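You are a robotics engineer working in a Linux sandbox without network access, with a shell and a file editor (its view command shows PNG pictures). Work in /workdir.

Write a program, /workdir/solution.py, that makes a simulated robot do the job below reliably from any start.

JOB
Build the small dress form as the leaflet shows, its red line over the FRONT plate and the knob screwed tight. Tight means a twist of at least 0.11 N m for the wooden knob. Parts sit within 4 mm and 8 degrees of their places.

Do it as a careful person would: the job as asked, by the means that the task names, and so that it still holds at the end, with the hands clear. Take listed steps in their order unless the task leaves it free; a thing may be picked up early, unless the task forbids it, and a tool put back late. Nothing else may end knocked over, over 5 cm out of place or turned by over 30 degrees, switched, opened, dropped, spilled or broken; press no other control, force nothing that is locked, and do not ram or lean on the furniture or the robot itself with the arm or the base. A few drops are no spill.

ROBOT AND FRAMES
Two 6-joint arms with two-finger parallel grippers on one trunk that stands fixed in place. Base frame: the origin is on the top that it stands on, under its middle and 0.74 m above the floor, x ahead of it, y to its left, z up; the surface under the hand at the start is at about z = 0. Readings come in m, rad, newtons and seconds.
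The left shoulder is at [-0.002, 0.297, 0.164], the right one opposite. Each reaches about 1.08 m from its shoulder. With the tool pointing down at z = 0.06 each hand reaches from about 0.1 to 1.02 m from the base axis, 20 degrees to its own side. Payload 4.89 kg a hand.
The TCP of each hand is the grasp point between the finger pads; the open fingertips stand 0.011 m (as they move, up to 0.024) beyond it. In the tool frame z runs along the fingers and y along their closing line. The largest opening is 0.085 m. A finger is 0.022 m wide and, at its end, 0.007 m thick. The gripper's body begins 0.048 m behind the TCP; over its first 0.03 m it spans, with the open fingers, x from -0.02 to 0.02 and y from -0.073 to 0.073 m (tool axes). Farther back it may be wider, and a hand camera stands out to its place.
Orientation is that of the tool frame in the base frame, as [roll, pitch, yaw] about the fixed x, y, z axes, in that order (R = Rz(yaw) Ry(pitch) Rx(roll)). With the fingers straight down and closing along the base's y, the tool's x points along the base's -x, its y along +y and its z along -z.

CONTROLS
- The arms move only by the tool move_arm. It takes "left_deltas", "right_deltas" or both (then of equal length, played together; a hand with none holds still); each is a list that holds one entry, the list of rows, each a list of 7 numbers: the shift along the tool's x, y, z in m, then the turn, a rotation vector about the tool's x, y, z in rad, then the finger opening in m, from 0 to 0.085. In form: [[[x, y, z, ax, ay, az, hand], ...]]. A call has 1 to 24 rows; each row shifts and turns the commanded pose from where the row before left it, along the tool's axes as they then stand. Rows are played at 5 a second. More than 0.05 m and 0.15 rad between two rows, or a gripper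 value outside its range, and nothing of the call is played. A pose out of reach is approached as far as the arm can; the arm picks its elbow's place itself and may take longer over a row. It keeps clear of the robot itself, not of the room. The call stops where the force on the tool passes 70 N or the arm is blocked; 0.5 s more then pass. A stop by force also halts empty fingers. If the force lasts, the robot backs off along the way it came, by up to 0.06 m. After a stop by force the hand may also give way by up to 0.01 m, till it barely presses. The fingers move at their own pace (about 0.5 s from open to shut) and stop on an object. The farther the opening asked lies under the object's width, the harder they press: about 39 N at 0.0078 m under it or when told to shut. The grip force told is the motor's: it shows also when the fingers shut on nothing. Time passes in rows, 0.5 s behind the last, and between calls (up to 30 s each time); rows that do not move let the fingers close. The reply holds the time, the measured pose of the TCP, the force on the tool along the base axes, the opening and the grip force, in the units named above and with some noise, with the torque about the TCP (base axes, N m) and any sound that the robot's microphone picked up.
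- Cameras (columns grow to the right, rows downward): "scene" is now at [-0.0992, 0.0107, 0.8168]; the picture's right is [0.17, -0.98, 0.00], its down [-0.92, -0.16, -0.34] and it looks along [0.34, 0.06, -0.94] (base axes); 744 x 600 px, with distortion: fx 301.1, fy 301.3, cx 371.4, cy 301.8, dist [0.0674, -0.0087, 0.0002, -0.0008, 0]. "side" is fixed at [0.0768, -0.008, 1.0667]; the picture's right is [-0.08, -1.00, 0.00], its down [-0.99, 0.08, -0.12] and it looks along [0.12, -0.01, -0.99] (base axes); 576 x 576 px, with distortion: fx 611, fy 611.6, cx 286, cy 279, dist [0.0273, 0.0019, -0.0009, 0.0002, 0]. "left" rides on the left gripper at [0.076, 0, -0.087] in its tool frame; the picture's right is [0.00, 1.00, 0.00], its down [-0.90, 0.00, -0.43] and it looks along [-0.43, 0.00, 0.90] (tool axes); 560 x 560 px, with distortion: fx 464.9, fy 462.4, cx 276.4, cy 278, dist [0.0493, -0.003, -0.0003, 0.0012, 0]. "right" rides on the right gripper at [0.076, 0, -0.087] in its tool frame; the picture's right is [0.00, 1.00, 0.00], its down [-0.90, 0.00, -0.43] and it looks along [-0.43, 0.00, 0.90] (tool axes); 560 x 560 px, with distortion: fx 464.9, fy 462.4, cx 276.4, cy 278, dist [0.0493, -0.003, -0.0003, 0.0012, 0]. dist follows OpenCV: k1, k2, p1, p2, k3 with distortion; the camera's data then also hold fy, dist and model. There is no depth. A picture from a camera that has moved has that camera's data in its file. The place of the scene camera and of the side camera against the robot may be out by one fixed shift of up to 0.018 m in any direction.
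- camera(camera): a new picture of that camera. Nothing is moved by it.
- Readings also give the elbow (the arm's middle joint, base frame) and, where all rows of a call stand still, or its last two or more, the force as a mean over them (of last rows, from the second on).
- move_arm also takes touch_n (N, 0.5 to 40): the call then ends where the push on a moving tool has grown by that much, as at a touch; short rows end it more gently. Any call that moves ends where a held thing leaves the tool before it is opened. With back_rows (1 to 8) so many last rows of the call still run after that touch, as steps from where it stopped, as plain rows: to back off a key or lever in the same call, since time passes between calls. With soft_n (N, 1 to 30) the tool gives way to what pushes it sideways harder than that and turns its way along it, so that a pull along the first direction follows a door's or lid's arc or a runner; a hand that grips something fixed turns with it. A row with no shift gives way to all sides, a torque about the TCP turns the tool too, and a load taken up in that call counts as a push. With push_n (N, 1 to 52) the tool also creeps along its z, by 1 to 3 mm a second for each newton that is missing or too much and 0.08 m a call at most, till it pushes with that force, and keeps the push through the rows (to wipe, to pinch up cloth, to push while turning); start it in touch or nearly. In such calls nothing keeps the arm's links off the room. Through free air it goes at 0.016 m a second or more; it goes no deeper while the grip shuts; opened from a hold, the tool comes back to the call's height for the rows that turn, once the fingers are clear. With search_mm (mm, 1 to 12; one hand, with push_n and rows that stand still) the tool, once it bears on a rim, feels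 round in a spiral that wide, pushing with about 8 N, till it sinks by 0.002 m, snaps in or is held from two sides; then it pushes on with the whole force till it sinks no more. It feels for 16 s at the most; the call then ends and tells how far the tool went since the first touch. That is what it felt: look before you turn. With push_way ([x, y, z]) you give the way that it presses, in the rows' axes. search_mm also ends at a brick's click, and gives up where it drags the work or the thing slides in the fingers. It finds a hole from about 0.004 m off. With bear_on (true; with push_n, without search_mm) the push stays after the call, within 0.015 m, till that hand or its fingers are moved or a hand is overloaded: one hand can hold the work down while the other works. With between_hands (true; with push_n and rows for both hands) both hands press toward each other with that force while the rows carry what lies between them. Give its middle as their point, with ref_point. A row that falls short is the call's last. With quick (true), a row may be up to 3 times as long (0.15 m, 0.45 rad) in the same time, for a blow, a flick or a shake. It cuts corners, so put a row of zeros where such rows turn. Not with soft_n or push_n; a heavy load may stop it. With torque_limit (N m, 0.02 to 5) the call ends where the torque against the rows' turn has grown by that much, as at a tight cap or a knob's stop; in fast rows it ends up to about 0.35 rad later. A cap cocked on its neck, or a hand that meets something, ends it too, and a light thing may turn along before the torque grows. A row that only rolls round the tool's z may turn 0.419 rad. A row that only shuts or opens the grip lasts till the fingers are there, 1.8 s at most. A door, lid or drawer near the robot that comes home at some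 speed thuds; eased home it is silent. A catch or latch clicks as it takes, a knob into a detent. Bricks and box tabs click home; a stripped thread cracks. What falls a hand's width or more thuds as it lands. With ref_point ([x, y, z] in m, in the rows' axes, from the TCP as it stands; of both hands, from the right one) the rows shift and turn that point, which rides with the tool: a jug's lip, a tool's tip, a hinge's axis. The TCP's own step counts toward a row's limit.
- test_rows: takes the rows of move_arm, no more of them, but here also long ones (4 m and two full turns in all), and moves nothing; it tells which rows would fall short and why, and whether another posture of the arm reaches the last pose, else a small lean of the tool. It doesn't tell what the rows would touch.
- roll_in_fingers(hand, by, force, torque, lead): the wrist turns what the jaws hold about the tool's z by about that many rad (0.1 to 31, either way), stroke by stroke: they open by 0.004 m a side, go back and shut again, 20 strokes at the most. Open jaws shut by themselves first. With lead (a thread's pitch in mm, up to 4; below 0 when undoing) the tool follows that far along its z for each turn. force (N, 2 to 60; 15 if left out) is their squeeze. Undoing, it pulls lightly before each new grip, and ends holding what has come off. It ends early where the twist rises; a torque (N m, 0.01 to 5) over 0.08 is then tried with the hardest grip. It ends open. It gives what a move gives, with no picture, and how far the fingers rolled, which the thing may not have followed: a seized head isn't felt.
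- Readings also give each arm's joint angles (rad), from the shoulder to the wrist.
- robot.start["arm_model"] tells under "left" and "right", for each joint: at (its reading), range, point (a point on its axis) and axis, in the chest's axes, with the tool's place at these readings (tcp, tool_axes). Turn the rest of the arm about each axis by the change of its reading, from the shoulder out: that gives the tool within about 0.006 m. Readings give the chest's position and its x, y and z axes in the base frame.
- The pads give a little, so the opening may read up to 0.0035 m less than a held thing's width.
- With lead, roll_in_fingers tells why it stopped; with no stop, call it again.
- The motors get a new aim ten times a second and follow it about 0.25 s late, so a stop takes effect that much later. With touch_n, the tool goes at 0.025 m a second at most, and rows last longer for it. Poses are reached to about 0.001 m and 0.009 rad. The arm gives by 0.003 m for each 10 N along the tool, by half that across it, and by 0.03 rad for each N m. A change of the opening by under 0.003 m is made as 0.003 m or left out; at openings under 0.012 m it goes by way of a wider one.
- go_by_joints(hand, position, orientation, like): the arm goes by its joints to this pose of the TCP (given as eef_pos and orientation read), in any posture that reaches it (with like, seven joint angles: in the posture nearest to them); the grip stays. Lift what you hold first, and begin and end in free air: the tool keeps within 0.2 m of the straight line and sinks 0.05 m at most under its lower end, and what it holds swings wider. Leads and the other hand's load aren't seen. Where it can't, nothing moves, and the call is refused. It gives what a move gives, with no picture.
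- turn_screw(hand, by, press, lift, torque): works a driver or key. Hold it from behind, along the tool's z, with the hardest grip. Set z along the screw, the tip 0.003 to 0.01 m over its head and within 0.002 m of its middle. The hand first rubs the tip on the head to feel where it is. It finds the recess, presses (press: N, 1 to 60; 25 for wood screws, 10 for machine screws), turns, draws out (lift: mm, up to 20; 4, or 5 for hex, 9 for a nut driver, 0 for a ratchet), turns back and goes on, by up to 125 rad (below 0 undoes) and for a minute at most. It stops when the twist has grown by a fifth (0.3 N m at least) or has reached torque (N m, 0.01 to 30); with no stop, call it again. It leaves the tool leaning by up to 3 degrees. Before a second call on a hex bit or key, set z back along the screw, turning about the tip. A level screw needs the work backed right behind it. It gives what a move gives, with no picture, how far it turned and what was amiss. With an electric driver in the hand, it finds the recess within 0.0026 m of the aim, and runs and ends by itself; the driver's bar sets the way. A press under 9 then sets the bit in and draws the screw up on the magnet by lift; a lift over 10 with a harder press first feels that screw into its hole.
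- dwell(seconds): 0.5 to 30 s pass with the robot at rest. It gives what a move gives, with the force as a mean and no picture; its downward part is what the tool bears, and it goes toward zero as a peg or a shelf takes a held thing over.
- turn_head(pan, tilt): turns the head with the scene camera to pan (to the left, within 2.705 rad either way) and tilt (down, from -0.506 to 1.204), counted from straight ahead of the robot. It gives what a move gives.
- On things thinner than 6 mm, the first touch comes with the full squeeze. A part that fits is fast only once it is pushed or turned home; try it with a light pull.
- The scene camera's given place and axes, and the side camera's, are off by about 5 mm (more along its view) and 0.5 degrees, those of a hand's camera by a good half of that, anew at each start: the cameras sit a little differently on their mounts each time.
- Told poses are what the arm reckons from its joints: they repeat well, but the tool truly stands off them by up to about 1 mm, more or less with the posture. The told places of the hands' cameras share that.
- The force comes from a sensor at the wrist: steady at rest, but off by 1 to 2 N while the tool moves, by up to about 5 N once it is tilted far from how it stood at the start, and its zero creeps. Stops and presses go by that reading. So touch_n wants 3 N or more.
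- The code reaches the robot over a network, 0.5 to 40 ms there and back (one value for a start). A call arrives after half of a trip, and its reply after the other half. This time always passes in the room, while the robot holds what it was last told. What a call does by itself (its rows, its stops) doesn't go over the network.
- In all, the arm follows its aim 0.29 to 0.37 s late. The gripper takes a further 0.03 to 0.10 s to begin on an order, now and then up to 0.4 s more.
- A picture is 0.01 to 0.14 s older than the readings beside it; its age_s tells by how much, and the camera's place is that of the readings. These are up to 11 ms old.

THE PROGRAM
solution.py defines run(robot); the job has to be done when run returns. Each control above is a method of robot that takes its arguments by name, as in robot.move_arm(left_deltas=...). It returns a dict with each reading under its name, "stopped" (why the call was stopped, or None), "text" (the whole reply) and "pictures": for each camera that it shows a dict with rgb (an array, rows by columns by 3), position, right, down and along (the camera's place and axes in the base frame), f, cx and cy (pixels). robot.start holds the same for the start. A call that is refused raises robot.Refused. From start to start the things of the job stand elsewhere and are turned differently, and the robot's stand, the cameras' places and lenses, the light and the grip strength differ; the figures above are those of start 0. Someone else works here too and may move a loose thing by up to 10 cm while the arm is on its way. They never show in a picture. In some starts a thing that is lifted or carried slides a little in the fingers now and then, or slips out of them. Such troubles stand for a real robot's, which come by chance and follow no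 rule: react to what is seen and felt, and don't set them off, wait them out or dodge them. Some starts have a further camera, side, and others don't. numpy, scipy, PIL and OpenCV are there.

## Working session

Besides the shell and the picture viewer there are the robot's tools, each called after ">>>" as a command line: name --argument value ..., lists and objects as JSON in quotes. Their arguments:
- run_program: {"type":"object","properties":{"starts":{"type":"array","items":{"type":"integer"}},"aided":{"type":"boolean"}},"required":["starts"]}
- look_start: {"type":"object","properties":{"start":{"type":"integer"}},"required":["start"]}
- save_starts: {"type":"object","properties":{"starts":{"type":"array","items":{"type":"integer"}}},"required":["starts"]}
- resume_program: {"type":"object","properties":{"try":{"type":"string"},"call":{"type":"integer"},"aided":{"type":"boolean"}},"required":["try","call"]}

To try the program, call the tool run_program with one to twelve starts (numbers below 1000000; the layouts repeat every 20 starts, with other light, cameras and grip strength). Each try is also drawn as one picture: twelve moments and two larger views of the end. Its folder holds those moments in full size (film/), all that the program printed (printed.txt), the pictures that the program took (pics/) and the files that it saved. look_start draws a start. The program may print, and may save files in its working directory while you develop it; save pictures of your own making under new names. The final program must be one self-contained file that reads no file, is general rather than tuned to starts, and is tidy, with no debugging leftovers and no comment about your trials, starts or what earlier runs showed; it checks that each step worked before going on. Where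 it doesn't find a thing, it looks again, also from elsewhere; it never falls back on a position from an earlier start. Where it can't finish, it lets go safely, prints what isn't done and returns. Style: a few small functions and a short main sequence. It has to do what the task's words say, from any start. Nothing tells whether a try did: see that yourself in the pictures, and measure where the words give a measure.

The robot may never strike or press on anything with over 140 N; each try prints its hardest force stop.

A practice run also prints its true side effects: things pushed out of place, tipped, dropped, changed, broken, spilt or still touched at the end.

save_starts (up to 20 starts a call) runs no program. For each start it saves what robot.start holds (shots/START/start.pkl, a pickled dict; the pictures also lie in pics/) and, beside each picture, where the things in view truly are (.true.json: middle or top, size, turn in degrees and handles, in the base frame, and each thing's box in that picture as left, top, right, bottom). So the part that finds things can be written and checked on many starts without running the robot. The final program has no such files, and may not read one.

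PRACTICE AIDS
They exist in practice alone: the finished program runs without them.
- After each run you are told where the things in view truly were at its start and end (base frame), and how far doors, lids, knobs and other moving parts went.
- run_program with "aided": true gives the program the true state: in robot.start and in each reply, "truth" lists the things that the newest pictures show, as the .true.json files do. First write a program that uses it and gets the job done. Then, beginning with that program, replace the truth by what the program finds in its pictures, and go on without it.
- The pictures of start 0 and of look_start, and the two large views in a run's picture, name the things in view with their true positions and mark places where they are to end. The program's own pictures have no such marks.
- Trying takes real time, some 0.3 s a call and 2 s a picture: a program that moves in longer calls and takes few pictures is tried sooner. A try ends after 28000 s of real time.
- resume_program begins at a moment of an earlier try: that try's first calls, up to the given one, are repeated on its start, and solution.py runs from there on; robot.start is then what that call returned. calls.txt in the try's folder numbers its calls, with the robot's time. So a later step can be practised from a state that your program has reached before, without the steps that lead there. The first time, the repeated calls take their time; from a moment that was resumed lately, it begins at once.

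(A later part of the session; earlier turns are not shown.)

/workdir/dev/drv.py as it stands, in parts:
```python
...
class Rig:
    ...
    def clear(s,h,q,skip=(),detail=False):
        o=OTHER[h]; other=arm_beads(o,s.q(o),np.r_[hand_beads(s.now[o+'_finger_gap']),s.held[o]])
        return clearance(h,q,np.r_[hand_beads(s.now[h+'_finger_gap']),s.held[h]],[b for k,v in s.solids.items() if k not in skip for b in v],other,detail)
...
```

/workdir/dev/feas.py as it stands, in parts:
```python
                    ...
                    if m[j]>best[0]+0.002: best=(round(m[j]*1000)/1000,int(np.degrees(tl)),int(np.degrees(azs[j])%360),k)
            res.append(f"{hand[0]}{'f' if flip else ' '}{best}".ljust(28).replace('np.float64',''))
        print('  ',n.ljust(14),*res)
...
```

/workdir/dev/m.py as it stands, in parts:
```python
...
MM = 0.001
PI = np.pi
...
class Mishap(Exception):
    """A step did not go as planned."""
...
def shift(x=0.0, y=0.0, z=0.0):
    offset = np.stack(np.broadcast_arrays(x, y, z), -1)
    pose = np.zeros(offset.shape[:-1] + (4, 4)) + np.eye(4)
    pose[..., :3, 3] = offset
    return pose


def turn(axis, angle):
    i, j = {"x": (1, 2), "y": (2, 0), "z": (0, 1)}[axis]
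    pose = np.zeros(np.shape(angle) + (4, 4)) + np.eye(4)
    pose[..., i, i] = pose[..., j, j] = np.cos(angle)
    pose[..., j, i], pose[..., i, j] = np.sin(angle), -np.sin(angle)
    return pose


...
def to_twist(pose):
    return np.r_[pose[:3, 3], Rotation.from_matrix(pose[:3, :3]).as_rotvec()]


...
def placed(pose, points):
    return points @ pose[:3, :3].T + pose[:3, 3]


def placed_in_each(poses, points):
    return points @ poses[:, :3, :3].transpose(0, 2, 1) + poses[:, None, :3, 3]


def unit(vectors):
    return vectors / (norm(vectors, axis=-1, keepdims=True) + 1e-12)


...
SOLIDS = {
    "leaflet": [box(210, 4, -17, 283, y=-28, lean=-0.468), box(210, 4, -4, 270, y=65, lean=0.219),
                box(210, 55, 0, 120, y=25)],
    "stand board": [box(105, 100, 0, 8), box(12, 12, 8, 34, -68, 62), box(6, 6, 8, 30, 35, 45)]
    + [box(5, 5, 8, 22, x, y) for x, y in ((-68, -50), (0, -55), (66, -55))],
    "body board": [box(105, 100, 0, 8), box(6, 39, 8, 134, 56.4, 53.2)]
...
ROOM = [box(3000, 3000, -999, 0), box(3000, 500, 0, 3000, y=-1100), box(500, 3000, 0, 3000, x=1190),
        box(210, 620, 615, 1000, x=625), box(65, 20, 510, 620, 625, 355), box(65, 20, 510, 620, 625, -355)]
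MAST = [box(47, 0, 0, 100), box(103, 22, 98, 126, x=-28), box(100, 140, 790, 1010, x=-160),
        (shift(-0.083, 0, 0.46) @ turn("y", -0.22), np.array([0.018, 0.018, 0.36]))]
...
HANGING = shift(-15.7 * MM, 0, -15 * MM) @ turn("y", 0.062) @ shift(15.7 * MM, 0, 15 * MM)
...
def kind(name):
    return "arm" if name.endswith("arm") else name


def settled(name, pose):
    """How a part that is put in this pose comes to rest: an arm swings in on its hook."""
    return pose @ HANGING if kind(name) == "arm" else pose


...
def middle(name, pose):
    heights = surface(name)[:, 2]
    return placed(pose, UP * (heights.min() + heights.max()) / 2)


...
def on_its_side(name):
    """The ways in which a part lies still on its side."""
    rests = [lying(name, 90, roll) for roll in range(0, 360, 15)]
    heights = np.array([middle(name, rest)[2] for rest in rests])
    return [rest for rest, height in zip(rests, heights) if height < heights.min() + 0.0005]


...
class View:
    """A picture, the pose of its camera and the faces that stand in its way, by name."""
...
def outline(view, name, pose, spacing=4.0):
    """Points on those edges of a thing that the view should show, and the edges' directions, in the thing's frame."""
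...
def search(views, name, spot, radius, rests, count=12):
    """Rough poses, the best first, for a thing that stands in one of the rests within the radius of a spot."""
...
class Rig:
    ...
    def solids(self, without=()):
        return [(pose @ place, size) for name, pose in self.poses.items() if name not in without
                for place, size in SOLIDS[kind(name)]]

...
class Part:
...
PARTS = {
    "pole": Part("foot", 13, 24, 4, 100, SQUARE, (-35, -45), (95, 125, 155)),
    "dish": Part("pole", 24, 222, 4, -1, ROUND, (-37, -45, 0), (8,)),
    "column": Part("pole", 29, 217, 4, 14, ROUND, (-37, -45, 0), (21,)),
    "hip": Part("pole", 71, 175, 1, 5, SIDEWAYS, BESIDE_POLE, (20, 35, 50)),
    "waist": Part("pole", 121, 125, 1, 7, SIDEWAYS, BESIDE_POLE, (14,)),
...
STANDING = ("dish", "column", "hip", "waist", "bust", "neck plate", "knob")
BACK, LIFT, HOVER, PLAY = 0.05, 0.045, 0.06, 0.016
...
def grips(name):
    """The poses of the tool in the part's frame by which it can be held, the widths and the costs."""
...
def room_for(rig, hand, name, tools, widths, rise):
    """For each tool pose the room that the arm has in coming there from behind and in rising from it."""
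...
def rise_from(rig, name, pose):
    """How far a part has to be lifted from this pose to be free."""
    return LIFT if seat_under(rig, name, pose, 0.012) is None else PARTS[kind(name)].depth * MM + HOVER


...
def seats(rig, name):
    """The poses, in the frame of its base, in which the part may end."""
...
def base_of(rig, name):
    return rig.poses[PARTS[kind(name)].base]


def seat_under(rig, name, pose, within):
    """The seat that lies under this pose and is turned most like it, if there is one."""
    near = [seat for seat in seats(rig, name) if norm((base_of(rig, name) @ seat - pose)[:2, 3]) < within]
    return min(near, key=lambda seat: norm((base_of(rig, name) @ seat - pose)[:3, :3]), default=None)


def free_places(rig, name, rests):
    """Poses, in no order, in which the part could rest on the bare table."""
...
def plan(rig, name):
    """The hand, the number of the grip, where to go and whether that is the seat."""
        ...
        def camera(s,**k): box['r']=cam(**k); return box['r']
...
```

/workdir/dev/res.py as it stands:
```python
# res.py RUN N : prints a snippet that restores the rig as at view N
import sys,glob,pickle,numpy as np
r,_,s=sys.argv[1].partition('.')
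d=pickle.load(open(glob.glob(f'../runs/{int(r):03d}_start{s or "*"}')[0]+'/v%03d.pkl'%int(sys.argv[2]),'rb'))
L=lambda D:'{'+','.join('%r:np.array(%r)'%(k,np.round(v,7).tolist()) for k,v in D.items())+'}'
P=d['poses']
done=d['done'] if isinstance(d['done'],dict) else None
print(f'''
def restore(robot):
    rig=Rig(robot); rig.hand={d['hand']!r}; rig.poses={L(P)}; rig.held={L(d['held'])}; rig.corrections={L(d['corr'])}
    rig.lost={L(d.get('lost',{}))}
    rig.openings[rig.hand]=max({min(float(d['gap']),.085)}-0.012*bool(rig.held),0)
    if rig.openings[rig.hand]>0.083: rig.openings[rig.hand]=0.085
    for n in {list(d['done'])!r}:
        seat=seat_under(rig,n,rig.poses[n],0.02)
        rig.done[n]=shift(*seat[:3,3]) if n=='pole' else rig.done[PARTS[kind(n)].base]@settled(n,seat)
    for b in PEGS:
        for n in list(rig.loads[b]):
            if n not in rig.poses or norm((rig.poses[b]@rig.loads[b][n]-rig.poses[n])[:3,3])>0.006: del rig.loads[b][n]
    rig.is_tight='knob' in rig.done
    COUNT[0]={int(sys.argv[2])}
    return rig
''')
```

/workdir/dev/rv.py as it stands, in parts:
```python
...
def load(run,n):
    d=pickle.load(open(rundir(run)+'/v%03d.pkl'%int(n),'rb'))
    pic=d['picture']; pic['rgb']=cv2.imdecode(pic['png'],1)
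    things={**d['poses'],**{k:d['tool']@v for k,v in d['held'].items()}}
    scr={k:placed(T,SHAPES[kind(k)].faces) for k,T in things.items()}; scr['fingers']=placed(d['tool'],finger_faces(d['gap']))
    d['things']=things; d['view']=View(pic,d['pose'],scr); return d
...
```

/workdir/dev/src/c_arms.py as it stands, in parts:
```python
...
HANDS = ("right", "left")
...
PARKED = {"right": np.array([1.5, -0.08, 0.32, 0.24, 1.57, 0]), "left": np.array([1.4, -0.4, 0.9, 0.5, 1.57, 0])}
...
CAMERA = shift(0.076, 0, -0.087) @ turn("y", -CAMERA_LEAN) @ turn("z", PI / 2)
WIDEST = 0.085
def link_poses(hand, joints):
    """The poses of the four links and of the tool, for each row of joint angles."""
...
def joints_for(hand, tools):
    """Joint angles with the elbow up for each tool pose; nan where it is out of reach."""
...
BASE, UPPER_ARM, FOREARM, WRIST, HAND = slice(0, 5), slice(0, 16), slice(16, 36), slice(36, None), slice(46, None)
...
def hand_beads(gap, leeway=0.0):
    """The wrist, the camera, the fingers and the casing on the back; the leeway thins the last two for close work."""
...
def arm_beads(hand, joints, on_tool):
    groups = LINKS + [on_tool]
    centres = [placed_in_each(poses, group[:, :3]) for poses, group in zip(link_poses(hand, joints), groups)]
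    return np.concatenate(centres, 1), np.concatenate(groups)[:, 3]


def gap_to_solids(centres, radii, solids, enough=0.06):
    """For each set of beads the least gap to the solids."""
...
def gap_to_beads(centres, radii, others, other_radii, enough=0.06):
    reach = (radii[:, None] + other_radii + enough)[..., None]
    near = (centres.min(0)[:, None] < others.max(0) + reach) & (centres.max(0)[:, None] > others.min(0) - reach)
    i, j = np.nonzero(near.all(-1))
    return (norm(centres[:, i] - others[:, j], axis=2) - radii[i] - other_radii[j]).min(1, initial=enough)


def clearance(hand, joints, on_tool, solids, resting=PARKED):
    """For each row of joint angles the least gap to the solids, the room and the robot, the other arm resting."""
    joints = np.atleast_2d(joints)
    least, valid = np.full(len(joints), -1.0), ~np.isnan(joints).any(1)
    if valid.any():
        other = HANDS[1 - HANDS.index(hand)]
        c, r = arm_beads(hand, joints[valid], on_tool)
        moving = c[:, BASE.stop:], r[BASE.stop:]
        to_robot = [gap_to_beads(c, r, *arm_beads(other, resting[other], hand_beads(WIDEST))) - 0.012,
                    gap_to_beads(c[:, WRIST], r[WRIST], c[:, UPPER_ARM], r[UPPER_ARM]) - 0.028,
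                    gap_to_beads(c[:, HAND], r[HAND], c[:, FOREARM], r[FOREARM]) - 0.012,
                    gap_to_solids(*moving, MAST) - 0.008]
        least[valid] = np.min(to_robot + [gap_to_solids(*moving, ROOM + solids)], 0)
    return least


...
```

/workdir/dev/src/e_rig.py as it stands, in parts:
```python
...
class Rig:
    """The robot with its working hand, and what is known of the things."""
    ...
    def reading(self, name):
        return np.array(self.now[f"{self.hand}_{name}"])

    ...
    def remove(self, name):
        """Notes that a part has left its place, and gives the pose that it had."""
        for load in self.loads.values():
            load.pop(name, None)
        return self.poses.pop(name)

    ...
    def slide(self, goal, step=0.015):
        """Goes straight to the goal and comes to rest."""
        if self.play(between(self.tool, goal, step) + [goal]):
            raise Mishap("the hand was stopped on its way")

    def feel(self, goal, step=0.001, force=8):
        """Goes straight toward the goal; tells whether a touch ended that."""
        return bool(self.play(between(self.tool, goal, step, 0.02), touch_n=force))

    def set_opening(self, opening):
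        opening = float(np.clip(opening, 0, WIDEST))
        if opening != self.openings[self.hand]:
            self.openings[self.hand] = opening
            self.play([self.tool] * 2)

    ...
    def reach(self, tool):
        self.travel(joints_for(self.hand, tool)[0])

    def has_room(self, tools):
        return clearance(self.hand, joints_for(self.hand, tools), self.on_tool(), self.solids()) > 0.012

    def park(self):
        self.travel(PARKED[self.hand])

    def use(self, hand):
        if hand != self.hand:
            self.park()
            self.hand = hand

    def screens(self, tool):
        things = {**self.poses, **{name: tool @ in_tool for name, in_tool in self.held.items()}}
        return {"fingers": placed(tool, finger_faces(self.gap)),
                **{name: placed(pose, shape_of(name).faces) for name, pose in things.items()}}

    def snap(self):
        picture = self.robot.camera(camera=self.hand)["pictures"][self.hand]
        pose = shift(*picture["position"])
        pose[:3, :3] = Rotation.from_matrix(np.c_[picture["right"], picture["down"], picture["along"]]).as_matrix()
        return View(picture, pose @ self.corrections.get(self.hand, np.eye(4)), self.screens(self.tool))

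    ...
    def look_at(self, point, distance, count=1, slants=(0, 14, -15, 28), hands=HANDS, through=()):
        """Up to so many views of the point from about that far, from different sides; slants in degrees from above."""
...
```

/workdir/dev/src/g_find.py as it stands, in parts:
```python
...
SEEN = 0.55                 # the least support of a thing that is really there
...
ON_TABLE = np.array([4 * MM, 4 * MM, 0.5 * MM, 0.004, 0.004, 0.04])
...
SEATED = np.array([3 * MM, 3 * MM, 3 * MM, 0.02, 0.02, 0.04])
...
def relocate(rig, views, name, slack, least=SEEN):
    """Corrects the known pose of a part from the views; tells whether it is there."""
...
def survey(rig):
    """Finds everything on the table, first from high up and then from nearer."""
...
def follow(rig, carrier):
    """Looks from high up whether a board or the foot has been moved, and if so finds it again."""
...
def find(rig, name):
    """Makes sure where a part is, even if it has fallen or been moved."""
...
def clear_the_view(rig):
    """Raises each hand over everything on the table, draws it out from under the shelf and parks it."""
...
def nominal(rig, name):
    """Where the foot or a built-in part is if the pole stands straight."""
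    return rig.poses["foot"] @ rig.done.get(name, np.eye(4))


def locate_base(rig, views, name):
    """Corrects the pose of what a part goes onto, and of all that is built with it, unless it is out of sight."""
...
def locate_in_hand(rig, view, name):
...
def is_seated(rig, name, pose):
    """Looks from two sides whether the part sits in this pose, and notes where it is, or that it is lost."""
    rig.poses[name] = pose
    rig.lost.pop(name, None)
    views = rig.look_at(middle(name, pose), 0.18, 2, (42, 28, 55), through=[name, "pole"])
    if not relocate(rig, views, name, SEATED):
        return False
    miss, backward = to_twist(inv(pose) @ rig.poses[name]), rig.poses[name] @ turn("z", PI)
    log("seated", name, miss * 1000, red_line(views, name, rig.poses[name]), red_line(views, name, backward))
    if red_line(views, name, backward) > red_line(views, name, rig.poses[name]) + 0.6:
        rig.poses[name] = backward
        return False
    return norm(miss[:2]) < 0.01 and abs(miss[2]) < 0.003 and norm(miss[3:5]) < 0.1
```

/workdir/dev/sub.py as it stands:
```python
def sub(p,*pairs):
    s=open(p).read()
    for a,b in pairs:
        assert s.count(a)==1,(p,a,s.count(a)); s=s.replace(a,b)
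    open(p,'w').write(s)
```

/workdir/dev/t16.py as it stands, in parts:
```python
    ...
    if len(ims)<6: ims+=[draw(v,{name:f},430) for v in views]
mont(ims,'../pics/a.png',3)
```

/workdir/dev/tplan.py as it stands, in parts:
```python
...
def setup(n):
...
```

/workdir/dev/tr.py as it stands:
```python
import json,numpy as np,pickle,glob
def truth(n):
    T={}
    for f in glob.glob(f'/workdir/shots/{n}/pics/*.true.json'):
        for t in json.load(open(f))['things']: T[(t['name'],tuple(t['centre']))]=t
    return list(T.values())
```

```bash
cd /workdir/dev; cat > z.py <<'E'
from sub import sub
sub('src/e_rig.py',
('''    def feel(self, goal, step=0.001, force=8):''','''    def feel(self, goal, step=0.001, force=8, **options):'''),
("touch_n=force))","touch_n=force, **options))"))
sub('src/g_find.py',
('''    """Looks from two sides whether the part sits in this pose, and notes where it is, or that it is lost."""
    rig.poses[name] = pose
    rig.lost.pop(name, None)
    views = rig.look_at(middle(name, pose), 0.18, 2, (42, 28, 55), through=[name, "pole"])
    if not relocate(rig, views, name, SEATED):
        return False
''','''    """Looks from two sides whether the part sits in this pose, and notes where it is, or that it is lost."""
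    last = rig.lost.pop(name, pose)
    rig.poses[name] = pose
    views = rig.look_at(middle(name, pose), 0.18, 2, (42, 28, 55), through=[name, "pole"])
    if not relocate(rig, views, name, SEATED):
        rig.lost[name] = last
        rig.remove(name)
        return False
'''))
E
python z.py
cat > src/h_job.py <<'E'

# ---------------------------------------------------------------------------------------------------------- the job

STEPS = ("pole", "dish", "column", "hip", "waist", "bust", "neck plate", "knob", "first arm", "second arm")
NUDGES = [(0, 0), (0, 0), (1.2, 0), (-1.2, 0), (0, 1.2), (0, -1.2), (2.5, 0), (-2.5, 0)]
TWISTS = np.radians([0, 5, -5, 10, -10, 15, -15])
TIGHT = 0.15
TRIES = 14


def withdraw(rig):
    """Opens the fingers a little and backs away."""
    rig.held.clear()
    rig.set_opening(rig.gap + PLAY)
    rig.feel(rig.tool @ shift(z=-BACK), 0.005, 10)


def grasp(rig, name, hand, grip):
    in_part, width = (column[grip] for column in grips(kind(name))[:2])
    log("take", name, hand, to_twist(in_part) * 1000, width)
    rig.use(hand)
    rig.set_opening(width + PLAY)
    rig.reach(rig.poses[name] @ in_part @ shift(z=-BACK))
    if not relocate(rig, [rig.snap()], name, ON_TABLE / 2, SEEN - 0.1):
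        raise Mishap("it is not where it was")
    rig.feel(rig.poses[name] @ in_part, 0.004, 7)
    if (inv(rig.tool) @ rig.poses[name] @ in_part)[2, 3] > 0.004:
        log("short by", to_twist(inv(rig.tool) @ rig.poses[name] @ in_part) * 1000)
        rig.feel(rig.tool @ shift(z=-BACK), 0.005, 10)
        raise Mishap("the fingers met something")
    rig.set_opening(width - 0.012)
    log("gap", rig.gap, rig.reading("grasp_force"), rig.reading("force"))
    if abs(rig.gap - width) > 0.005:
        withdraw(rig)
        raise Mishap("the fingers missed it")


def lift(rig, name):
    gripped, pose = rig.tool, rig.remove(name)
    rig.held[name] = inv(gripped) @ pose
    if kind(name) == "arm" and pose[2, 2] > 0.99:
        rig.slide(pose @ inv(HANGING) @ inv(rig.held[name]))
    if rig.feel(shift(z=rise_from(rig, name, pose)) @ rig.tool, 0.004, 15):
        rig.feel(gripped, 0.002, 15)
        rig.poses[name] = pose
        withdraw(rig)
        raise Mishap("it did not come free")
    log("lifted", rig.gap)


def set_down(rig, name, place):
    rig.reach(shift(z=LIFT) @ place @ inv(rig.held[name]))
    locate_in_hand(rig, rig.snap(), name)
    rig.feel(shift(z=0.008) @ place @ inv(rig.held[name]), 0.004)
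    touched = rig.feel(shift(z=-0.008) @ place @ inv(rig.held[name]), force=5)
    log("set down", touched, to_twist(inv(place) @ rig.tool @ rig.held[name]) * 1000)
    rig.poses[name] = shift(z=place[2, 3] - (rig.tool @ rig.held[name])[2, 3]) @ rig.tool @ rig.held[name]
    withdraw(rig)


def tool_over(rig, name, seat, height, x=0.0, y=0.0, twist=0.0):
    """The pose of the tool that holds the part so high over its seat, nudged and twisted."""
    return base_of(rig, name) @ seat @ shift(x * MM, y * MM, height) @ turn("z", twist) @ inv(rig.held[name])


def height_over(rig, name, seat):
    return (inv(base_of(rig, name) @ seat) @ rig.tool @ rig.held[name])[2, 3]


def peep_at(rig, base, above):
    """A pose of the tool beside this one from which the camera sees most of the base past the held part."""
    angles = np.arange(8) * PI / 4
    tools = np.concatenate([above[None]] + [shift(r * np.cos(angles), r * np.sin(angles)) @ above for r in (0.04, 0.07)])
    lens = rig.snap().picture
    seen = [len(outline(View(lens, tool @ CAMERA, rig.screens(tool)), base, rig.poses[base])[0]) for tool in tools]
    log("peep", np.array(seen), rig.has_room(tools) * 1)
    return tools[np.argmax(np.minimum(seen, 0.8 * max(seen)) * rig.has_room(tools))]


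def aim(rig, name, seat):
    """Brings the part over its seat, looking at both on the way."""
    part, views = PARTS[kind(name)], []
    rig.reach(peep_at(rig, part.base, tool_over(rig, name, seat, part.depth * MM + HOVER)))
    for is_last in (False, True):
        if is_last:
            rig.reach(tool_over(rig, name, seat, part.depth * MM + 0.035))
            rig.feel(tool_over(rig, name, seat, part.depth * MM + 0.012), 0.005)
        views.append(rig.snap())
        locate_in_hand(rig, views[-1], name)
        locate_base(rig, views, part.base)


def start_onto(rig, name, seat, nudge):
    """Feels whether the part goes onto its base; where it only catches part of the way, tries small twists."""
    depth = PARTS[kind(name)].depth * MM
    for twist in TWISTS:
        rig.feel(tool_over(rig, name, seat, min(height_over(rig, name, seat), depth) + 0.004, *nudge, twist), 0.003)
        touched = rig.feel(tool_over(rig, name, seat, max(depth - 0.018, 0.003), *nudge, twist), force=6)
        height = height_over(rig, name, seat)
        log("try", nudge, twist, touched, height * 1000, rig.reading("force"))
        if not touched or height < (depth - 0.0015 if name == "knob" else 0.004):
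            rig.held[name] = rig.held[name] @ turn("z", -twist)
            return True
        if height > depth - 0.004:
            break
    return False


def slide_home(rig, name, seat):
    """Lowers the part, giving way to its base; tells whether it has come down to its seat."""
    if height_over(rig, name, seat) > 0.01:
        rig.feel(tool_over(rig, name, seat, 0.005), 0.004, 12, soft_n=2)
    if height_over(rig, name, seat) < 0.012:
        rig.feel(tool_over(rig, name, seat, -0.006))
    log("seat", height_over(rig, name, seat) * 1000, rig.reading("force"))
    return height_over(rig, name, seat) < 0.008


def screw_tight(rig, seat):
    """Turns the knob, which is between the fingers and on its stud, till it is tight, and lets go."""
    rig.held.clear()
    rig.poses["knob"] = base_of(rig, "knob") @ seat
    for _ in range(5):
        rig.now = rig.robot.roll_in_fingers(hand=rig.hand, by=20, force=30, torque=TIGHT, lead=1.25)
        log("rolled", rig.now.get("fingers rolled"), rig.now["stopped"], rig.tool[:3, 3] * 1000)
        rig.is_tight = "torque asked for" in str(rig.now["stopped"])
        if rig.is_tight:
            break
    withdraw(rig)


def put_on(rig, name, seat):
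    """Puts the held part into its seat and lets go."""
    for nudge in NUDGES:
        aim(rig, name, seat)
        if start_onto(rig, name, seat, nudge):
            if name == "knob":
                return screw_tight(rig, seat)
            if slide_home(rig, name, seat):
                rig.poses[name] = settled(name, base_of(rig, name) @ seat)
                return withdraw(rig)
        rig.feel(tool_over(rig, name, seat, PARTS[kind(name)].depth * MM + 0.015), 0.004, 20, soft_n=2)
    raise Mishap("it would not go on")


def put_aside(rig, name):
    """Lays the held part on a free place of the table."""
    rests = [np.eye(4)] * 24 * (name in STANDING) + on_its_side(name)
    for place in free_places(rig, name, rests):
        tool = place @ inv(rig.held[name])
        if room_for(rig, rig.hand, name, [tool], [rig.gap], LIFT)[0]:
            return set_down(rig, name, place)
    raise Mishap("there is no room to put it down")


def bring(rig, name):
    """Takes the part a stage on: to its seat, or to a place on the table where a better grip is to be had."""
    if rig.held:
        put_aside(rig, name)
        follow(rig, "foot")
    find(rig, name)
    seat = seat_under(rig, name, rig.poses[name], 0.006)
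    hand, grip, end, is_seat = plan(rig, name)
    grasp(rig, name, hand, grip)
    if name == "knob" and seat is not None:
        return screw_tight(rig, seat)
    lift(rig, name)
    return put_on(rig, name, end) if is_seat else set_down(rig, name, end)


def is_built_in(rig, name):
    """If the part was last known over a seat, looks whether it sits there, and if so counts it as built in."""
    last = rig.poses.get(name, rig.lost.get(name))
    seat = None if rig.held else seat_under(rig, name, last, 0.03)
    if seat is None:
        return False
    place = rig.done.get(PARTS[kind(name)].base, np.eye(4)) @ settled(name, seat)
    if not is_seated(rig, name, rig.poses["foot"] @ place) or name == "knob" and not rig.is_tight:
        return False
    rig.done[name] = shift(*place[:3, 3]) if name == "pole" else place
    rig.poses[name] = nominal(rig, name)
    return True


def build_in(rig, name):
    """Brings one part into its place, by as many tries as it takes, within reason."""
    rig.whim, trouble = 0, "it does not sit in its place"
    rig.done.pop(name, None)
    for _ in range(TRIES):
        try:
            if is_built_in(rig, name):
                return
            bring(rig, name)
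        except (Mishap, rig.robot.Refused) as mishap:
            rig.whim, trouble = 1, mishap
            log("MISHAP", mishap)
            if name in rig.lost and rig.gap < WIDEST - 0.005:
                withdraw(rig)
    raise Mishap(f"the {name}: {trouble}")


def finish(rig):
    """Puts down what is still held and parks the hand."""
    try:
        for name in list(rig.held):
            put_aside(rig, name)
        rig.park()
    except (Mishap, rig.robot.Refused) as mishap:
        print(f"The hand could not be parked: {mishap}.")


def run(robot):
    rig = Rig(robot)
    try:
        clear_the_view(rig)
        survey(rig)
        for name in (*STEPS, "first arm"):      # the first arm is checked again once the second hangs
            log("=====", name, rig.now["time"])
            build_in(rig, name)
    except (Mishap, robot.Refused) as mishap:
        print(f"Stopped at {mishap}. Not done: {', '.join(name for name in STEPS if name not in rig.done)}.")
    finish(rig)
E
cat > guard.py <<'E'
_run=run; _log=log; N={'MISHAP':0,'hunt':0}
class Abort(BaseException): pass
def log(*a):
    _log(*a)
    if a[0] in N:
        N[a[0]]+=1
        if N['MISHAP']>9 or N['hunt']>16: N['MISHAP']=N['hunt']=-999; raise Abort()
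def run(robot):
    import traceback
    try: _run(robot); log('END',N); print('END',N)
    except BaseException as e:
        log(traceback.format_exc()); r=robot.camera(camera='scene'); print('CRASH',repr(e))
E
./mk.sh guard.py; (OMP_NUM_THREADS=1 timeout 560 python tplan.py 1 2 3 4 5 6 7 8 9 10 > o1.txt 2>&1 &) ; OMP_NUM_THREADS=1 timeout 560 python tplan.py 11 12 13 14 15 16 17 18 19 20 > o2.txt 2>&1; cat o1.txt o2.txt
```

```text
1 pole r178/-35|dish r346/-45|colu r144/-37|hip l83/-36|wais r263/-36|bust l263/0|neck r76/0|knob l211/15* >0.39,0.35|knob l5/0|firs l97/0|seco l248/0 27s
2 pole r180/-35|dish r348/-37|colu r146/-37|hip l265/15 >0.43,0.38|hip l237/-36|wais r265/-36|bust l265/0|neck r191/0|knob r281/-15* >0.22,0.38|knob r174/0|firs l99/0|seco l250/0 24s
3 pole r178/-35|dish r211/-37|colu r144/-37|hip l269/15 >0.33,0.41|hip l265/-36|wais r269/-45|bust l269/0|neck r189/0|knob r301/-15* >0.30,0.18|knob r28/0|firs l74/0|seco l254/0 23s
4 pole r180/-35|dish r348/-37|colu r146/-37|hip l272/15 >0.33,0.41|hip l265/-36|wais r272/-45|bust l272/0|neck l101/-12|knob r281/0|firs l77/0|seco l257/0 11s
5 pole r93/-35|dish r262/-37|colu r150/-37|hip r95/15 >0.37,0.36|hip l151/-36|wais r275/-36|bust l275/0|neck r82/0|knob l15/0|firs l80/0|seco l80/0 11s
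6 pole r180/-35|dish r213/-37|colu r146/-37|hip l269/15 >0.38,0.36|hip l244/-36|wais r89/55|bust l269/0|neck r191/0|knob r236/-15* >0.22,0.38|knob r151/0|firs l74/0|seco l254/0 34s
7 pole r180/-35|dish r348/-37|colu l78/-37|hip l284/15 >0.33,0.41|hip l265/-36|wais l284/-12 >0.35,0.29|wais l259/-36|bust l284/0|neck r191/0|knob l326/15* >0.40,0.36|knob l261/0|firs l89/0|seco l89/0 29s
8 pole r176/-35|dish r209/-37|colu r119/-37|hip l263/15 >0.33,0.41|hip l265/-36|wais l263/-12 >0.35,0.29|wais l259/-36|bust l263/0|neck r74/0|knob r232/-15* >0.40,0.36|knob l351/0|firs l97/0|seco l248/0 29s
9 pole r176/-35|dish r233/-37|colu r120/-37|hip l91/-22 >0.38,0.36|hip l244/-36|wais r271/-36|bust r91/0|neck r98/0|knob r143/0|firs r105/0|seco l76/0 9s
10 pole r181/-35|dish r349/-37|colu r147/-37|hip l92/-22 >0.36,0.35|hip l167/-36|wais r272/-36|bust l272/0|neck r102/0|knob l102/0|firs l77/0|seco l77/0 7s
11 pole r180/-35|dish r123/-45|colu l101/-37|hip l88/-22 >0.36,0.35|hip l167/-31|wais r268/-36|bust r268/-12|neck r191/0|knob r78/15* >0.35,-0.31|knob r90/0|firs l102/0|seco l73/0 29s
12 pole r180/-35|dish r348/-37|colu r146/-37|hip l271/15 >0.33,0.41|hip l265/-36|wais r271/-45|bust l91/0|neck l101/-12|knob r236/0|firs l76/0|seco l256/0 9s
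13 pole r180/-35|dish r348/-37|colu r146/-37|hip r117/-31 >0.35,0.37|hip l179/-36|wais l297/-36|bust l297/0|neck r78/0|knob r213/-15* >0.29,-0.15|knob r301/0|firs r131/0|seco l102/0 22s
14 pole r180/-35|dish r213/-37|colu r146/-37|hip l272/15 >0.38,0.36|hip l244/-36|wais r92/55|bust l92/0|neck r191/0|knob r326/0|firs l77/0|seco l257/0 10s
15 pole r180/-35|dish l123/-37|colu r146/-37|hip r264/-31|wais r264/-45|bust l264/0|neck r78/0|knob r303/-15* >0.43,-0.31|knob r2/0|firs l98/0|seco l249/0 21s
16 pole r178/-35|dish r211/-37|colu r144/-37|hip l291/0 >0.38,0.36|hip l244/-36|wais r291/-45|bust l291/0|neck r99/0|knob r54/15* >0.38,-0.33|knob r358/0|firs r125/0|seco l96/0 21s
17 pole r180/-35|dish r348/-37|colu r168/-37|hip l91/-22 >0.36,0.35|hip l167/-36|wais r271/-36|bust l91/0|neck r191/0|knob r281/-15* >0.22,0.38|knob r151/0|firs l76/0|seco l256/0 23s
18 pole r178/-35|dish r211/-37|colu r144/-37|hip l87/-22 >0.38,0.36|hip l244/-31|wais r267/-36|bust l267/0|neck r76/0|knob r211/-15* >0.22,0.38|knob r174/0|firs l101/0|seco l252/0 28s
19 pole r180/-35|dish r258/-37|colu r168/-37|hip r259/-22 >0.33,0.41|hip l265/-36|wais r259/-36 >0.40,0.38|wais l213/-36|bust l79/0|neck r191/0|knob l348/0|firs l93/0|seco l93/0 9s
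20 pole r180/-35|dish r348/-37|colu l101/-37|hip l92/-36|wais r92/30|bust r3/-75* >0.38,-0.39L|bust r227/60* >0.29,-0.36|bust r272/0|neck r191/0|knob r236/-15* >0.41,-0.36|knob r197/0|firs r106/0|seco r77/0 149s
```

```bash
cd /workdir/dev; cat > t22.py <<'E'
from tplan import *
import re
def grp(i): return 'link4' if i<41 else 'wrist' if i<48 else 'palm' if i<53 else 'cam' if i<58 else 'casing' if i>=36+5+17+2*len_f else 'finger'
len_f=(len(hand_beads(WIDEST))-17-9)//2
def grp2(j): return 'base' if j<5 else 'shoulder' if j<9 else 'upper'
def pairs(hand,q,gap):
    c,r=arm_beads(hand,q[None],hand_beads(gap)); c=c[0]
    d=norm(c[36:,None]-c[None,:16],axis=2)-r[36:,None]-r[:16]; i,j=np.unravel_index(d.argmin(),d.shape); return d.min(),i+36,j
out=pickle.load(open('../runs/016_start4/probe.pkl','rb')); st={}
for t,Q,G in out:
    mm=re.search(r'[Rr]ows? (\d+)',t)
    if not mm or 'body' not in t: continue
    k=int(mm.group(1))-1
    if k<1: continue
    d,i,j=G[k]; st.setdefault((grp(i),j),[]).append(d*1000)
print(out[0][0][:300])
for k in sorted(st): print(k,len(st[k]),np.percentile(st[k],[0,50,100]).round())
for n,name in [(n,'knob') for n in (1,2,3,6,7,8,11,13,15,16,17,18)]+[(n,'hip') for n in (2,3,4,5,9,10,12,14)]:
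    rig=setup(n); tools,w,c=grips(name); res=[]
    for hand in HANDS:
        for T,ww in zip(rig.poses[name]@tools[c<20],w[c<20]):
            if name=='hip' and abs(T[2,2])>0.88: continue
            Ts=[T@shift(z=-BACK),T,shift(z=LIFT)@T]; Q=joints_for(hand,np.array(Ts))
            if np.isnan(Q).any(): continue
            cc,r=arm_beads(hand,Q,hand_beads(ww+PLAY,0.008))
            if gap_to_solids(cc[:,5:],r[5:],ROOM+MAST+rig.solids([name])).min()<0.0095: continue
            d,i,j=min(pairs(hand,q,min(ww+PLAY,WIDEST)) for q in Q); res.append((round(d*1000),hand[0],grp(i),j,round(1000*clearance(hand,Q,hand_beads(ww+PLAY,0.008),rig.solids([name])).min())))
    print(n,name,sorted(res)[::-1][:3])
E
OMP_NUM_THREADS=1 python t22.py
```

```text
right hand would fall short: row 19, 20, 21, 22, 23 (row 19: the arm would meet the robot's body; short by 0.003 m and 0.0 rad; no clear posture reaches the last pose from here; it does with the tool turned by [-0.175, -0.175, 0.087] rad about the base axes)
('casing', np.int64(7)) 2 [18. 19. 20.]
('finger', np.int64(0)) 1 [25. 25. 25.]
('finger', np.int64(1)) 4 [25. 29. 31.]
('finger', np.int64(2)) 2 [-1.  2.  5.]
('finger', np.int64(3)) 1 [18. 18. 18.]
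('finger', np.int64(4)) 3 [15. 18. 20.]
('finger', np.int64(5)) 15 [-1. 15. 24.]
('finger', np.int64(6)) 29 [ 0.  8. 25.]
('finger', np.int64(7)) 53 [ 7. 17. 27.]
('finger', np.int64(8)) 102 [-0. 14. 29.]
('link4', np.int64(9)) 3 [19. 24. 24.]
1 knob [(263, 'r', 'link4', np.int64(15), 6), (263, 'r', 'link4', np.int64(15), 6), (263, 'r', 'link4', np.int64(15), 6)]
2 knob [(263, 'r', 'link4', np.int64(15), 11), (263, 'r', 'link4', np.int64(15), 11), (263, 'r', 'link4', np.int64(15), 11)]
3 knob [(264, 'r', 'link4', np.int64(15), 11), (264, 'r', 'link4', np.int64(15), 11), (264, 'r', 'link4', np.int64(15), 11)]
6 knob [(263, 'r', 'link4', np.int64(15), 11), (263, 'r', 'link4', np.int64(15), 11), (263, 'r', 'link4', np.int64(15), 11)]
7 knob [(263, 'r', 'link4', np.int64(15), 11), (263, 'r', 'link4', np.int64(15), 11), (263, 'r', 'link4', np.int64(15), 11)]
8 knob [(268, 'r', 'link4', np.int64(15), 9), (268, 'r', 'link4', np.int64(15), 9), (268, 'r', 'link4', np.int64(15), 9)]
11 knob [(263, 'r', 'link4', np.int64(15), 11), (263, 'r', 'link4', np.int64(15), 11), (263, 'r', 'link4', np.int64(15), 11)]
13 knob [(266, 'r', 'link4', np.int64(15), 16), (266, 'r', 'link4', np.int64(15), 16), (266, 'r', 'link4', np.int64(15), 16)]
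15 knob [(266, 'r', 'link4', np.int64(15), 15), (266, 'r', 'link4', np.int64(15), 15), (266, 'r', 'link4', np.int64(15), 15)]
16 knob [(265, 'r', 'link4', np.int64(15), 7), (265, 'r', 'link4', np.int64(15), 7), (265, 'r', 'link4', np.int64(15), 7)]
17 knob [(263, 'r', 'link4', np.int64(15), 11), (263, 'r', 'link4', np.int64(15), 11), (263, 'r', 'link4', np.int64(15), 11)]
18 knob [(264, 'r', 'link4', np.int64(15), 9), (264, 'r', 'link4', np.int64(15), 9), (264, 'r', 'link4', np.int64(15), 9)]
2 hip [(338, 'l', 'link4', np.int64(15), -10), (330, 'l', 'link4', np.int64(15), -6), (325, 'l', 'link4', np.int64(15), 14)]
3 hip [(338, 'l', 'link4', np.int64(15), -23), (333, 'l', 'link4', np.int64(15), 12), (201, 'l', 'link4', np.int64(12), 5)]
4 hip [(338, 'l', 'link4', np.int64(15), -20), (333, 'l', 'link4', np.int64(15), 14), (124, 'r', 'finger', np.int64(6), 14)]
5 hip [(321, 'l', 'link4', np.int64(15), 14), (150, 'r', 'finger', np.int64(6), 13)]
9 hip [(352, 'l', 'link4', np.int64(15), 3), (344, 'l', 'link4', np.int64(15), 7), (339, 'l', 'link4', np.int64(15), 14)]
10 hip [(333, 'l', 'link4', np.int64(15), 4), (325, 'l', 'link4', np.int64(15), 7), (320, 'l', 'link4', np.int64(15), 14)]
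12 hip [(335, 'l', 'link4', np.int64(15), -16), (329, 'l', 'link4', np.int64(15), 14), (129, 'r', 'finger', np.int64(6), 14)]
14 hip [(330, 'l', 'link4', np.int64(15), 14), (129, 'r', 'finger', np.int64(6), 14)]
```

```bash
cd /workdir/dev; cat > t22.py <<'E'
from tplan import *
def parts(rig,hand,Q,on,name):
    other=HANDS[1-HANDS.index(hand)]; c,r=arm_beads(hand,Q,on); mv=c[:,5:],r[5:]
    d={'other':gap_to_beads(c,r,*arm_beads(other,PARKED[other],hand_beads(WIDEST)))-.012,'self':gap_to_beads(c[:,WRIST],r[WRIST],c[:,UPPER_ARM],r[UPPER_ARM])-.028,
       'fore':gap_to_beads(c[:,HAND],r[HAND],c[:,FOREARM],r[FOREARM])-.012,'mast':gap_to_solids(*mv,MAST)-.008,'room':gap_to_solids(*mv,ROOM)}
    for k,T in rig.poses.items():
        if k!=name: d[k]=gap_to_solids(*mv,[(T@p,s) for p,s in SOLIDS[kind(k)]])
    k=min(d,key=lambda k:d[k].min()); return round(d[k].min()*1000),k,int(d[k].argmin())
for n,name in [(n,'knob') for n in (1,2,3,6,7,8,11,13,15,16,17,18)]+[(n,'hip') for n in (2,3,4,5,9,10,12,14)]:
    rig=setup(n)
    for k in STEPS[:STEPS.index(name)]:
        seat=seats(rig,k)[0]; rig.done[k]=shift(*seat[:3,3]) if k=='pole' else rig.done[PARTS[kind(k)].base]@seat; rig.poses[k]=nominal(rig,k)
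    tools,w,c=grips(name); res=[]; put=[]
    for hand in HANDS:
        for T0,ww in zip(tools[c<20],w[c<20]):
            row=[]
            for P,rise in ((rig.poses[name],LIFT),(rig.poses['pole']@seats(rig,name)[0],PARTS[name].depth*MM+HOVER)):
                T=P@T0; Ts=[T@shift(z=-BACK),T]+[shift(z=z)@T for z in np.linspace(0,rise,4)[1:]]; Q=joints_for(hand,np.array(Ts))
                row.append((-99,'ik') if np.isnan(Q).any() else parts(rig,hand,Q,np.r_[hand_beads(min(ww+PLAY,WIDEST),0.008),hand_beads(ww,0.008)],name))
            res.append((min(row[0][0],row[1][0]) if name=='hip' else row[0][0],hand[0],round(np.degrees(np.arctan2(T0[2,0],-T0[2,2]))),row[0],row[1] if name=='hip' else ''))
    print(n,name,*[r[1:] for r in sorted(res)[::-1][:3]])
E
OMP_NUM_THREADS=1 python t22.py | sed "s/'//g"
```

```text
1 knob (l, 0, (6, self, 1), ) (l, 0, (6, self, 1), ) (l, 0, (6, self, 1), )
2 knob (l, 0, (7, self, 1), ) (l, 0, (7, self, 1), ) (l, 0, (7, self, 1), )
3 knob (r, 0, (5, neck plate, 1), ) (r, 0, (5, neck plate, 1), ) (r, 0, (5, neck plate, 1), )
6 knob (l, 0, (7, self, 1), ) (l, 0, (7, self, 1), ) (l, 0, (7, self, 1), )
7 knob (l, 0, (7, self, 1), ) (l, 0, (7, self, 1), ) (l, 0, (7, self, 1), )
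8 knob (r, 0, (9, mast, 1), ) (r, 0, (9, mast, 1), ) (r, 0, (9, mast, 1), )
11 knob (l, 0, (7, self, 1), ) (l, 0, (7, self, 1), ) (l, 0, (7, self, 1), )
13 knob (r, 0, (4, neck plate, 1), ) (r, 0, (4, neck plate, 1), ) (r, 0, (4, neck plate, 1), )
15 knob (l, 0, (0, self, 1), ) (l, 0, (0, self, 1), ) (l, 0, (0, self, 1), )
16 knob (l, 0, (3, self, 1), ) (l, 0, (3, self, 1), ) (l, 0, (3, self, 1), )
17 knob (l, 0, (7, self, 1), ) (l, 0, (7, self, 1), ) (l, 0, (7, self, 1), )
18 knob (l, 0, (5, self, 1), ) (l, 0, (5, self, 1), ) (l, 0, (5, self, 1), )
2 hip (r, -22, (0, mast, 2), (-1, pole, 1)) (l, -22, (8, other, 0), (-1, pole, 1)) (l, -22, (0, mast, 1), (-1, pole, 1))
3 hip (r, -22, (-4, mast, 0), (-1, pole, 1)) (l, -22, (-4, mast, 0), (-1, pole, 1)) (l, -22, (-9, other, 0), (-1, pole, 1))
4 hip (r, -22, (-5, mast, 0), (-1, pole, 1)) (l, -22, (-5, mast, 0), (-1, pole, 1)) (l, -22, (-6, other, 0), (-1, pole, 1))
5 hip (r, 15, (13, body board, 1), (-11, pole, 1)) (l, 15, (13, body board, 1), (-11, pole, 1)) (r, 30, (13, mast, 0), (-12, pole, 1))
9 hip (l, -31, (7, other, 0), (14, pole, 1)) (l, -36, (3, other, 0), (16, pole, 1)) (l, -22, (13, body board, 1), (-1, pole, 1))
10 hip (l, -31, (7, other, 0), (14, pole, 1)) (l, -36, (4, other, 0), (16, pole, 1)) (l, -22, (13, body board, 1), (-1, pole, 1))
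12 hip (l, -22, (-1, other, 0), (-1, pole, 1)) (r, -22, (-8, mast, 0), (-1, pole, 1)) (l, -22, (-8, mast, 0), (-1, pole, 1))
14 hip (l, -22, (-2, other, 0), (-1, pole, 1)) (r, -22, (-8, mast, 0), (-1, pole, 1)) (l, -22, (-8, mast, 0), (-1, pole, 1))
```

```bash
cd /workdir/dev; cat > t23.py <<'E'
from tplan import *
import re
from scipy.optimize import least_squares
out=pickle.load(open('../runs/016_start4/probe.pkl','rb')); QQ=[]
for t,Q,G in out:
    mm=re.search(r'[Rr]ows? (\d+)',t)
    if not mm or 'body' not in t: continue
    k=int(mm.group(1))-1
    if k<1 or G[k][1]<41: continue
    QQ.append((Q[k]+Q[k-1])/2)
QQ=np.array(QQ); L=link_poses('right',QQ)
def seg(p,a,b):
    d=b-a; t=np.clip(((p-a)*d).sum(-1)/(d*d).sum(-1),0,1); return norm(p-a-t[...,None]*d,axis=-1)
def model(x):
    y,z0,z1,R1,R2,ye,zb=x
    P=np.array([[0,s*y,z] for s in(-1,1) for z in np.linspace(z0,z1,12)])
    p=placed_in_each(inv(L[0])@L[-1],P)
    return np.minimum(seg(p,np.array([0,0,-.16]),np.array([0,0,zb]))-R1,seg(p,np.array([0,0,0.]),np.array([0,ye,0]))-R2).min(1)
r=least_squares(model,[.05,-.08,0,.09,.09,.15,0.0],loss='soft_l1',f_scale=.002); print(len(QQ),r.x*1000,np.percentile(r.fun*1000,[0,5,25,50,75,95,100]))
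import matplotlib; matplotlib.use('Agg'); import matplotlib.pyplot as plt
c,rr=arm_beads('right',QQ,hand_beads(WIDEST)); hb=hand_beads(WIDEST); pts=[]
for k in range(len(QQ)):
    d=norm(c[k,36:,None]-c[k,None,:16],axis=2)-rr[36:,None]-rr[:16]; i,j=np.unravel_index(d.argmin(),d.shape)
    pts.append(np.r_[placed(inv(L[-1][k]),c[k,j]+unit(c[k,36+i]-c[k,j])*rr[j]),j])
pts=np.array(pts); f,ax=plt.subplots(1,2,figsize=(11,5))
for a,(u,v) in zip(ax,((0,1),(1,2))):
    a.scatter(hb[7:,u],abs(hb[7:,v]) if v==1 else hb[7:,v],c='k',s=3); a.scatter(abs(pts[:,u]) if u==1 else pts[:,u],abs(pts[:,v]) if v==1 else pts[:,v],c=pts[:,3],s=12,cmap='jet'); a.set_aspect(1)
plt.savefig('../pics/a.png',dpi=80)
E
OMP_NUM_THREADS=1 python t23.py
```

```text
212 [  -0.765 -128.585  -64.95   158.629  150.765  137.253   37.004] [-31.53  -18.772  -6.936  -0.043   9.82   19.85   32.234]Traceback (most recent call last):
  File "/workdir/dev/t23.py", line 20, in <module>
    import matplotlib; matplotlib.use('Agg'); import matplotlib.pyplot as plt
    ^^^^^^^^^^^^^^^^^
ModuleNotFoundError: No module named 'matplotlib'
```

```bash
cd /workdir/dev; python - <<'E'
s=open('t23.py').read()
s=s.replace("import matplotlib; matplotlib.use('Agg'); import matplotlib.pyplot as plt\n","")
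s=s[:s.index("pts=np.array(pts)")]+'''pts=np.array(pts); im=np.full((500,1100,3),255,np.uint8)
for o,(u,v) in zip(((280,450),(600,200)),((0,1),(1,2))):
    f=lambda p:(int(o[0]+3500*(abs(p[u]) if u==1 else p[u])),int(o[1]-3500*(abs(p[v]) if v==1 else p[v])))
    for b in hb[4:]: cv2.circle(im,f(b),int(b[3]*3500),(170,170,170),1)
    for p in pts: cv2.circle(im,f(p),3,(0,0,255) if p[3]<5 else (255,0,0) if p[3]==8 else (0,160,0),-1)
cv2.imwrite('../pics/a.png',im)
'''
open('t23.py','w').write(s)
E
OMP_NUM_THREADS=1 python t23.py
```

```text
212 [  -0.765 -128.585  -64.95   158.629  150.765  137.253   37.004] [-31.53  -18.772  -6.936  -0.043   9.82   19.85   32.234]
```

View /workdir/pics/a.png

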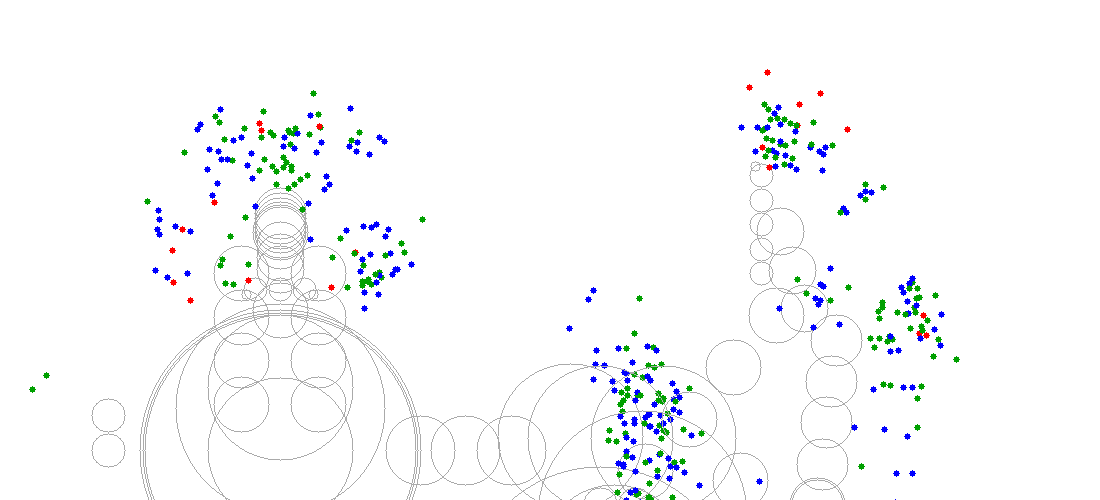

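```bash
cd /workdir/dev; sed -i 's/r\[UPPER_ARM\]) - 0.028,/r[UPPER_ARM]) - 0.024,/' src/c_arms.py; ./mk.sh guard.py; python res.py 14.19 131 > r.py; cat > t24.py <<'E'
from rv import *
import m,time
exec(open('r.py').read())
class R: start=pickle.load(open('../shots/19/start.pkl','rb'))
rig=restore(R); name='bust'; print(to_twist(rig.poses[name])*1000, rig.poses[name][:3,:3], {k:(v[:2,3]*1000).round() for k,v in rig.poses.items()})
tools,w,c=grips(name); T=rig.poses[name]@tools
handy=(T[:,2,2]<0.1)&(abs(T[:,2,1])<0.6); print(len(tools),handy.sum())
res=[]
for hand in HANDS:
  for t,t0,ww in zip(T[handy],tools[handy],w[handy]):
    Q=joints_for(hand,np.array([t@shift(z=-BACK),t,shift(z=LIFT)@t]))
    if np.isnan(Q).any(): continue
    cc,r=arm_beads(hand,Q,np.r_[hand_beads(min(ww+PLAY,WIDEST),0.008),hand_beads(ww,0.008)]); mv=cc[:,5:],r[5:]
    d={'mast':gap_to_solids(*mv,MAST)-.008,'room':gap_to_solids(*mv,ROOM)}
    for k,P in rig.poses.items():
        if k!=name: d[k]=gap_to_solids(*mv,[(P@p,s) for p,s in SOLIDS[kind(k)]])
    k=min(d,key=lambda k:d[k].min()); res.append((round(d[k].min()*1000),k,hand,ww,tuple((t0[:3,3]*1000).round()),tuple(t[:3,2].round(2))))
for r in sorted(res)[::-1][:8]: print(str(r).replace('np.float64',''))
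t=time.time()
try: print(plan(rig,name))
except Mishap as e: print(e)
print(time.time()-t)
E
OMP_NUM_THREADS=1 python t24.py; python rv.py 14.19 3 420 129:bust 130:bust 131:bust
```

```text
[  299.      -72.592    34.511   516.933 -2284.688 -1664.38 ] [[-0.901 -0.128 -0.415]
 [-0.434  0.277  0.857]
 [ 0.006  0.952 -0.305]] {'leaflet': array([456.,  29.]), 'stand board': array([ 150., -221.]), 'knob': array([ 216., -167.]), 'body board': array([ 149., -221.]), 'first arm': array([ 210., -318.]), 'second arm': array([ 161., -308.]), 'foot': array([183.,  12.]), 'pole': array([182.,  12.]), 'dish': array([183.,  12.]), 'column': array([183.,  11.]), 'hip': array([182.,  10.]), 'waist': array([183.,  12.]), 'neck plate': array([ 349., -114.]), 'bust': array([299., -73.])}
650 107
(28, 'leaflet', 'right', (0.073), ((0.0), (15.0), (8.0)), ((0.02), (-0.05), (-1.0)))
(28, 'leaflet', 'right', (0.069), ((0.0), (19.0), (1.0)), ((-0.1), (0.19), (-0.98)))
(28, 'leaflet', 'left', (0.069), ((0.0), (19.0), (1.0)), ((-0.1), (0.19), (-0.98)))
(27, 'leaflet', 'right', (0.069), ((0.0), (19.0), (1.0)), ((-0.1), (0.19), (-0.98)))
(27, 'leaflet', 'left', (0.069), ((0.0), (19.0), (1.0)), ((-0.1), (0.19), (-0.98)))
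(26, 'leaflet', 'right', (0.073), ((0.0), (11.0), (9.0)), ((0.02), (-0.05), (-1.0)))
(26, 'leaflet', 'right', (0.072), ((0.0), (14.0), (4.0)), ((-0.1), (0.19), (-0.98)))
(26, 'leaflet', 'left', (0.072), ((0.0), (14.0), (4.0)), ((-0.1), (0.19), (-0.98)))
plan bust 1 0
plan bust 0 0
plan bust 0 0
no grip suits
104.253169298172
```

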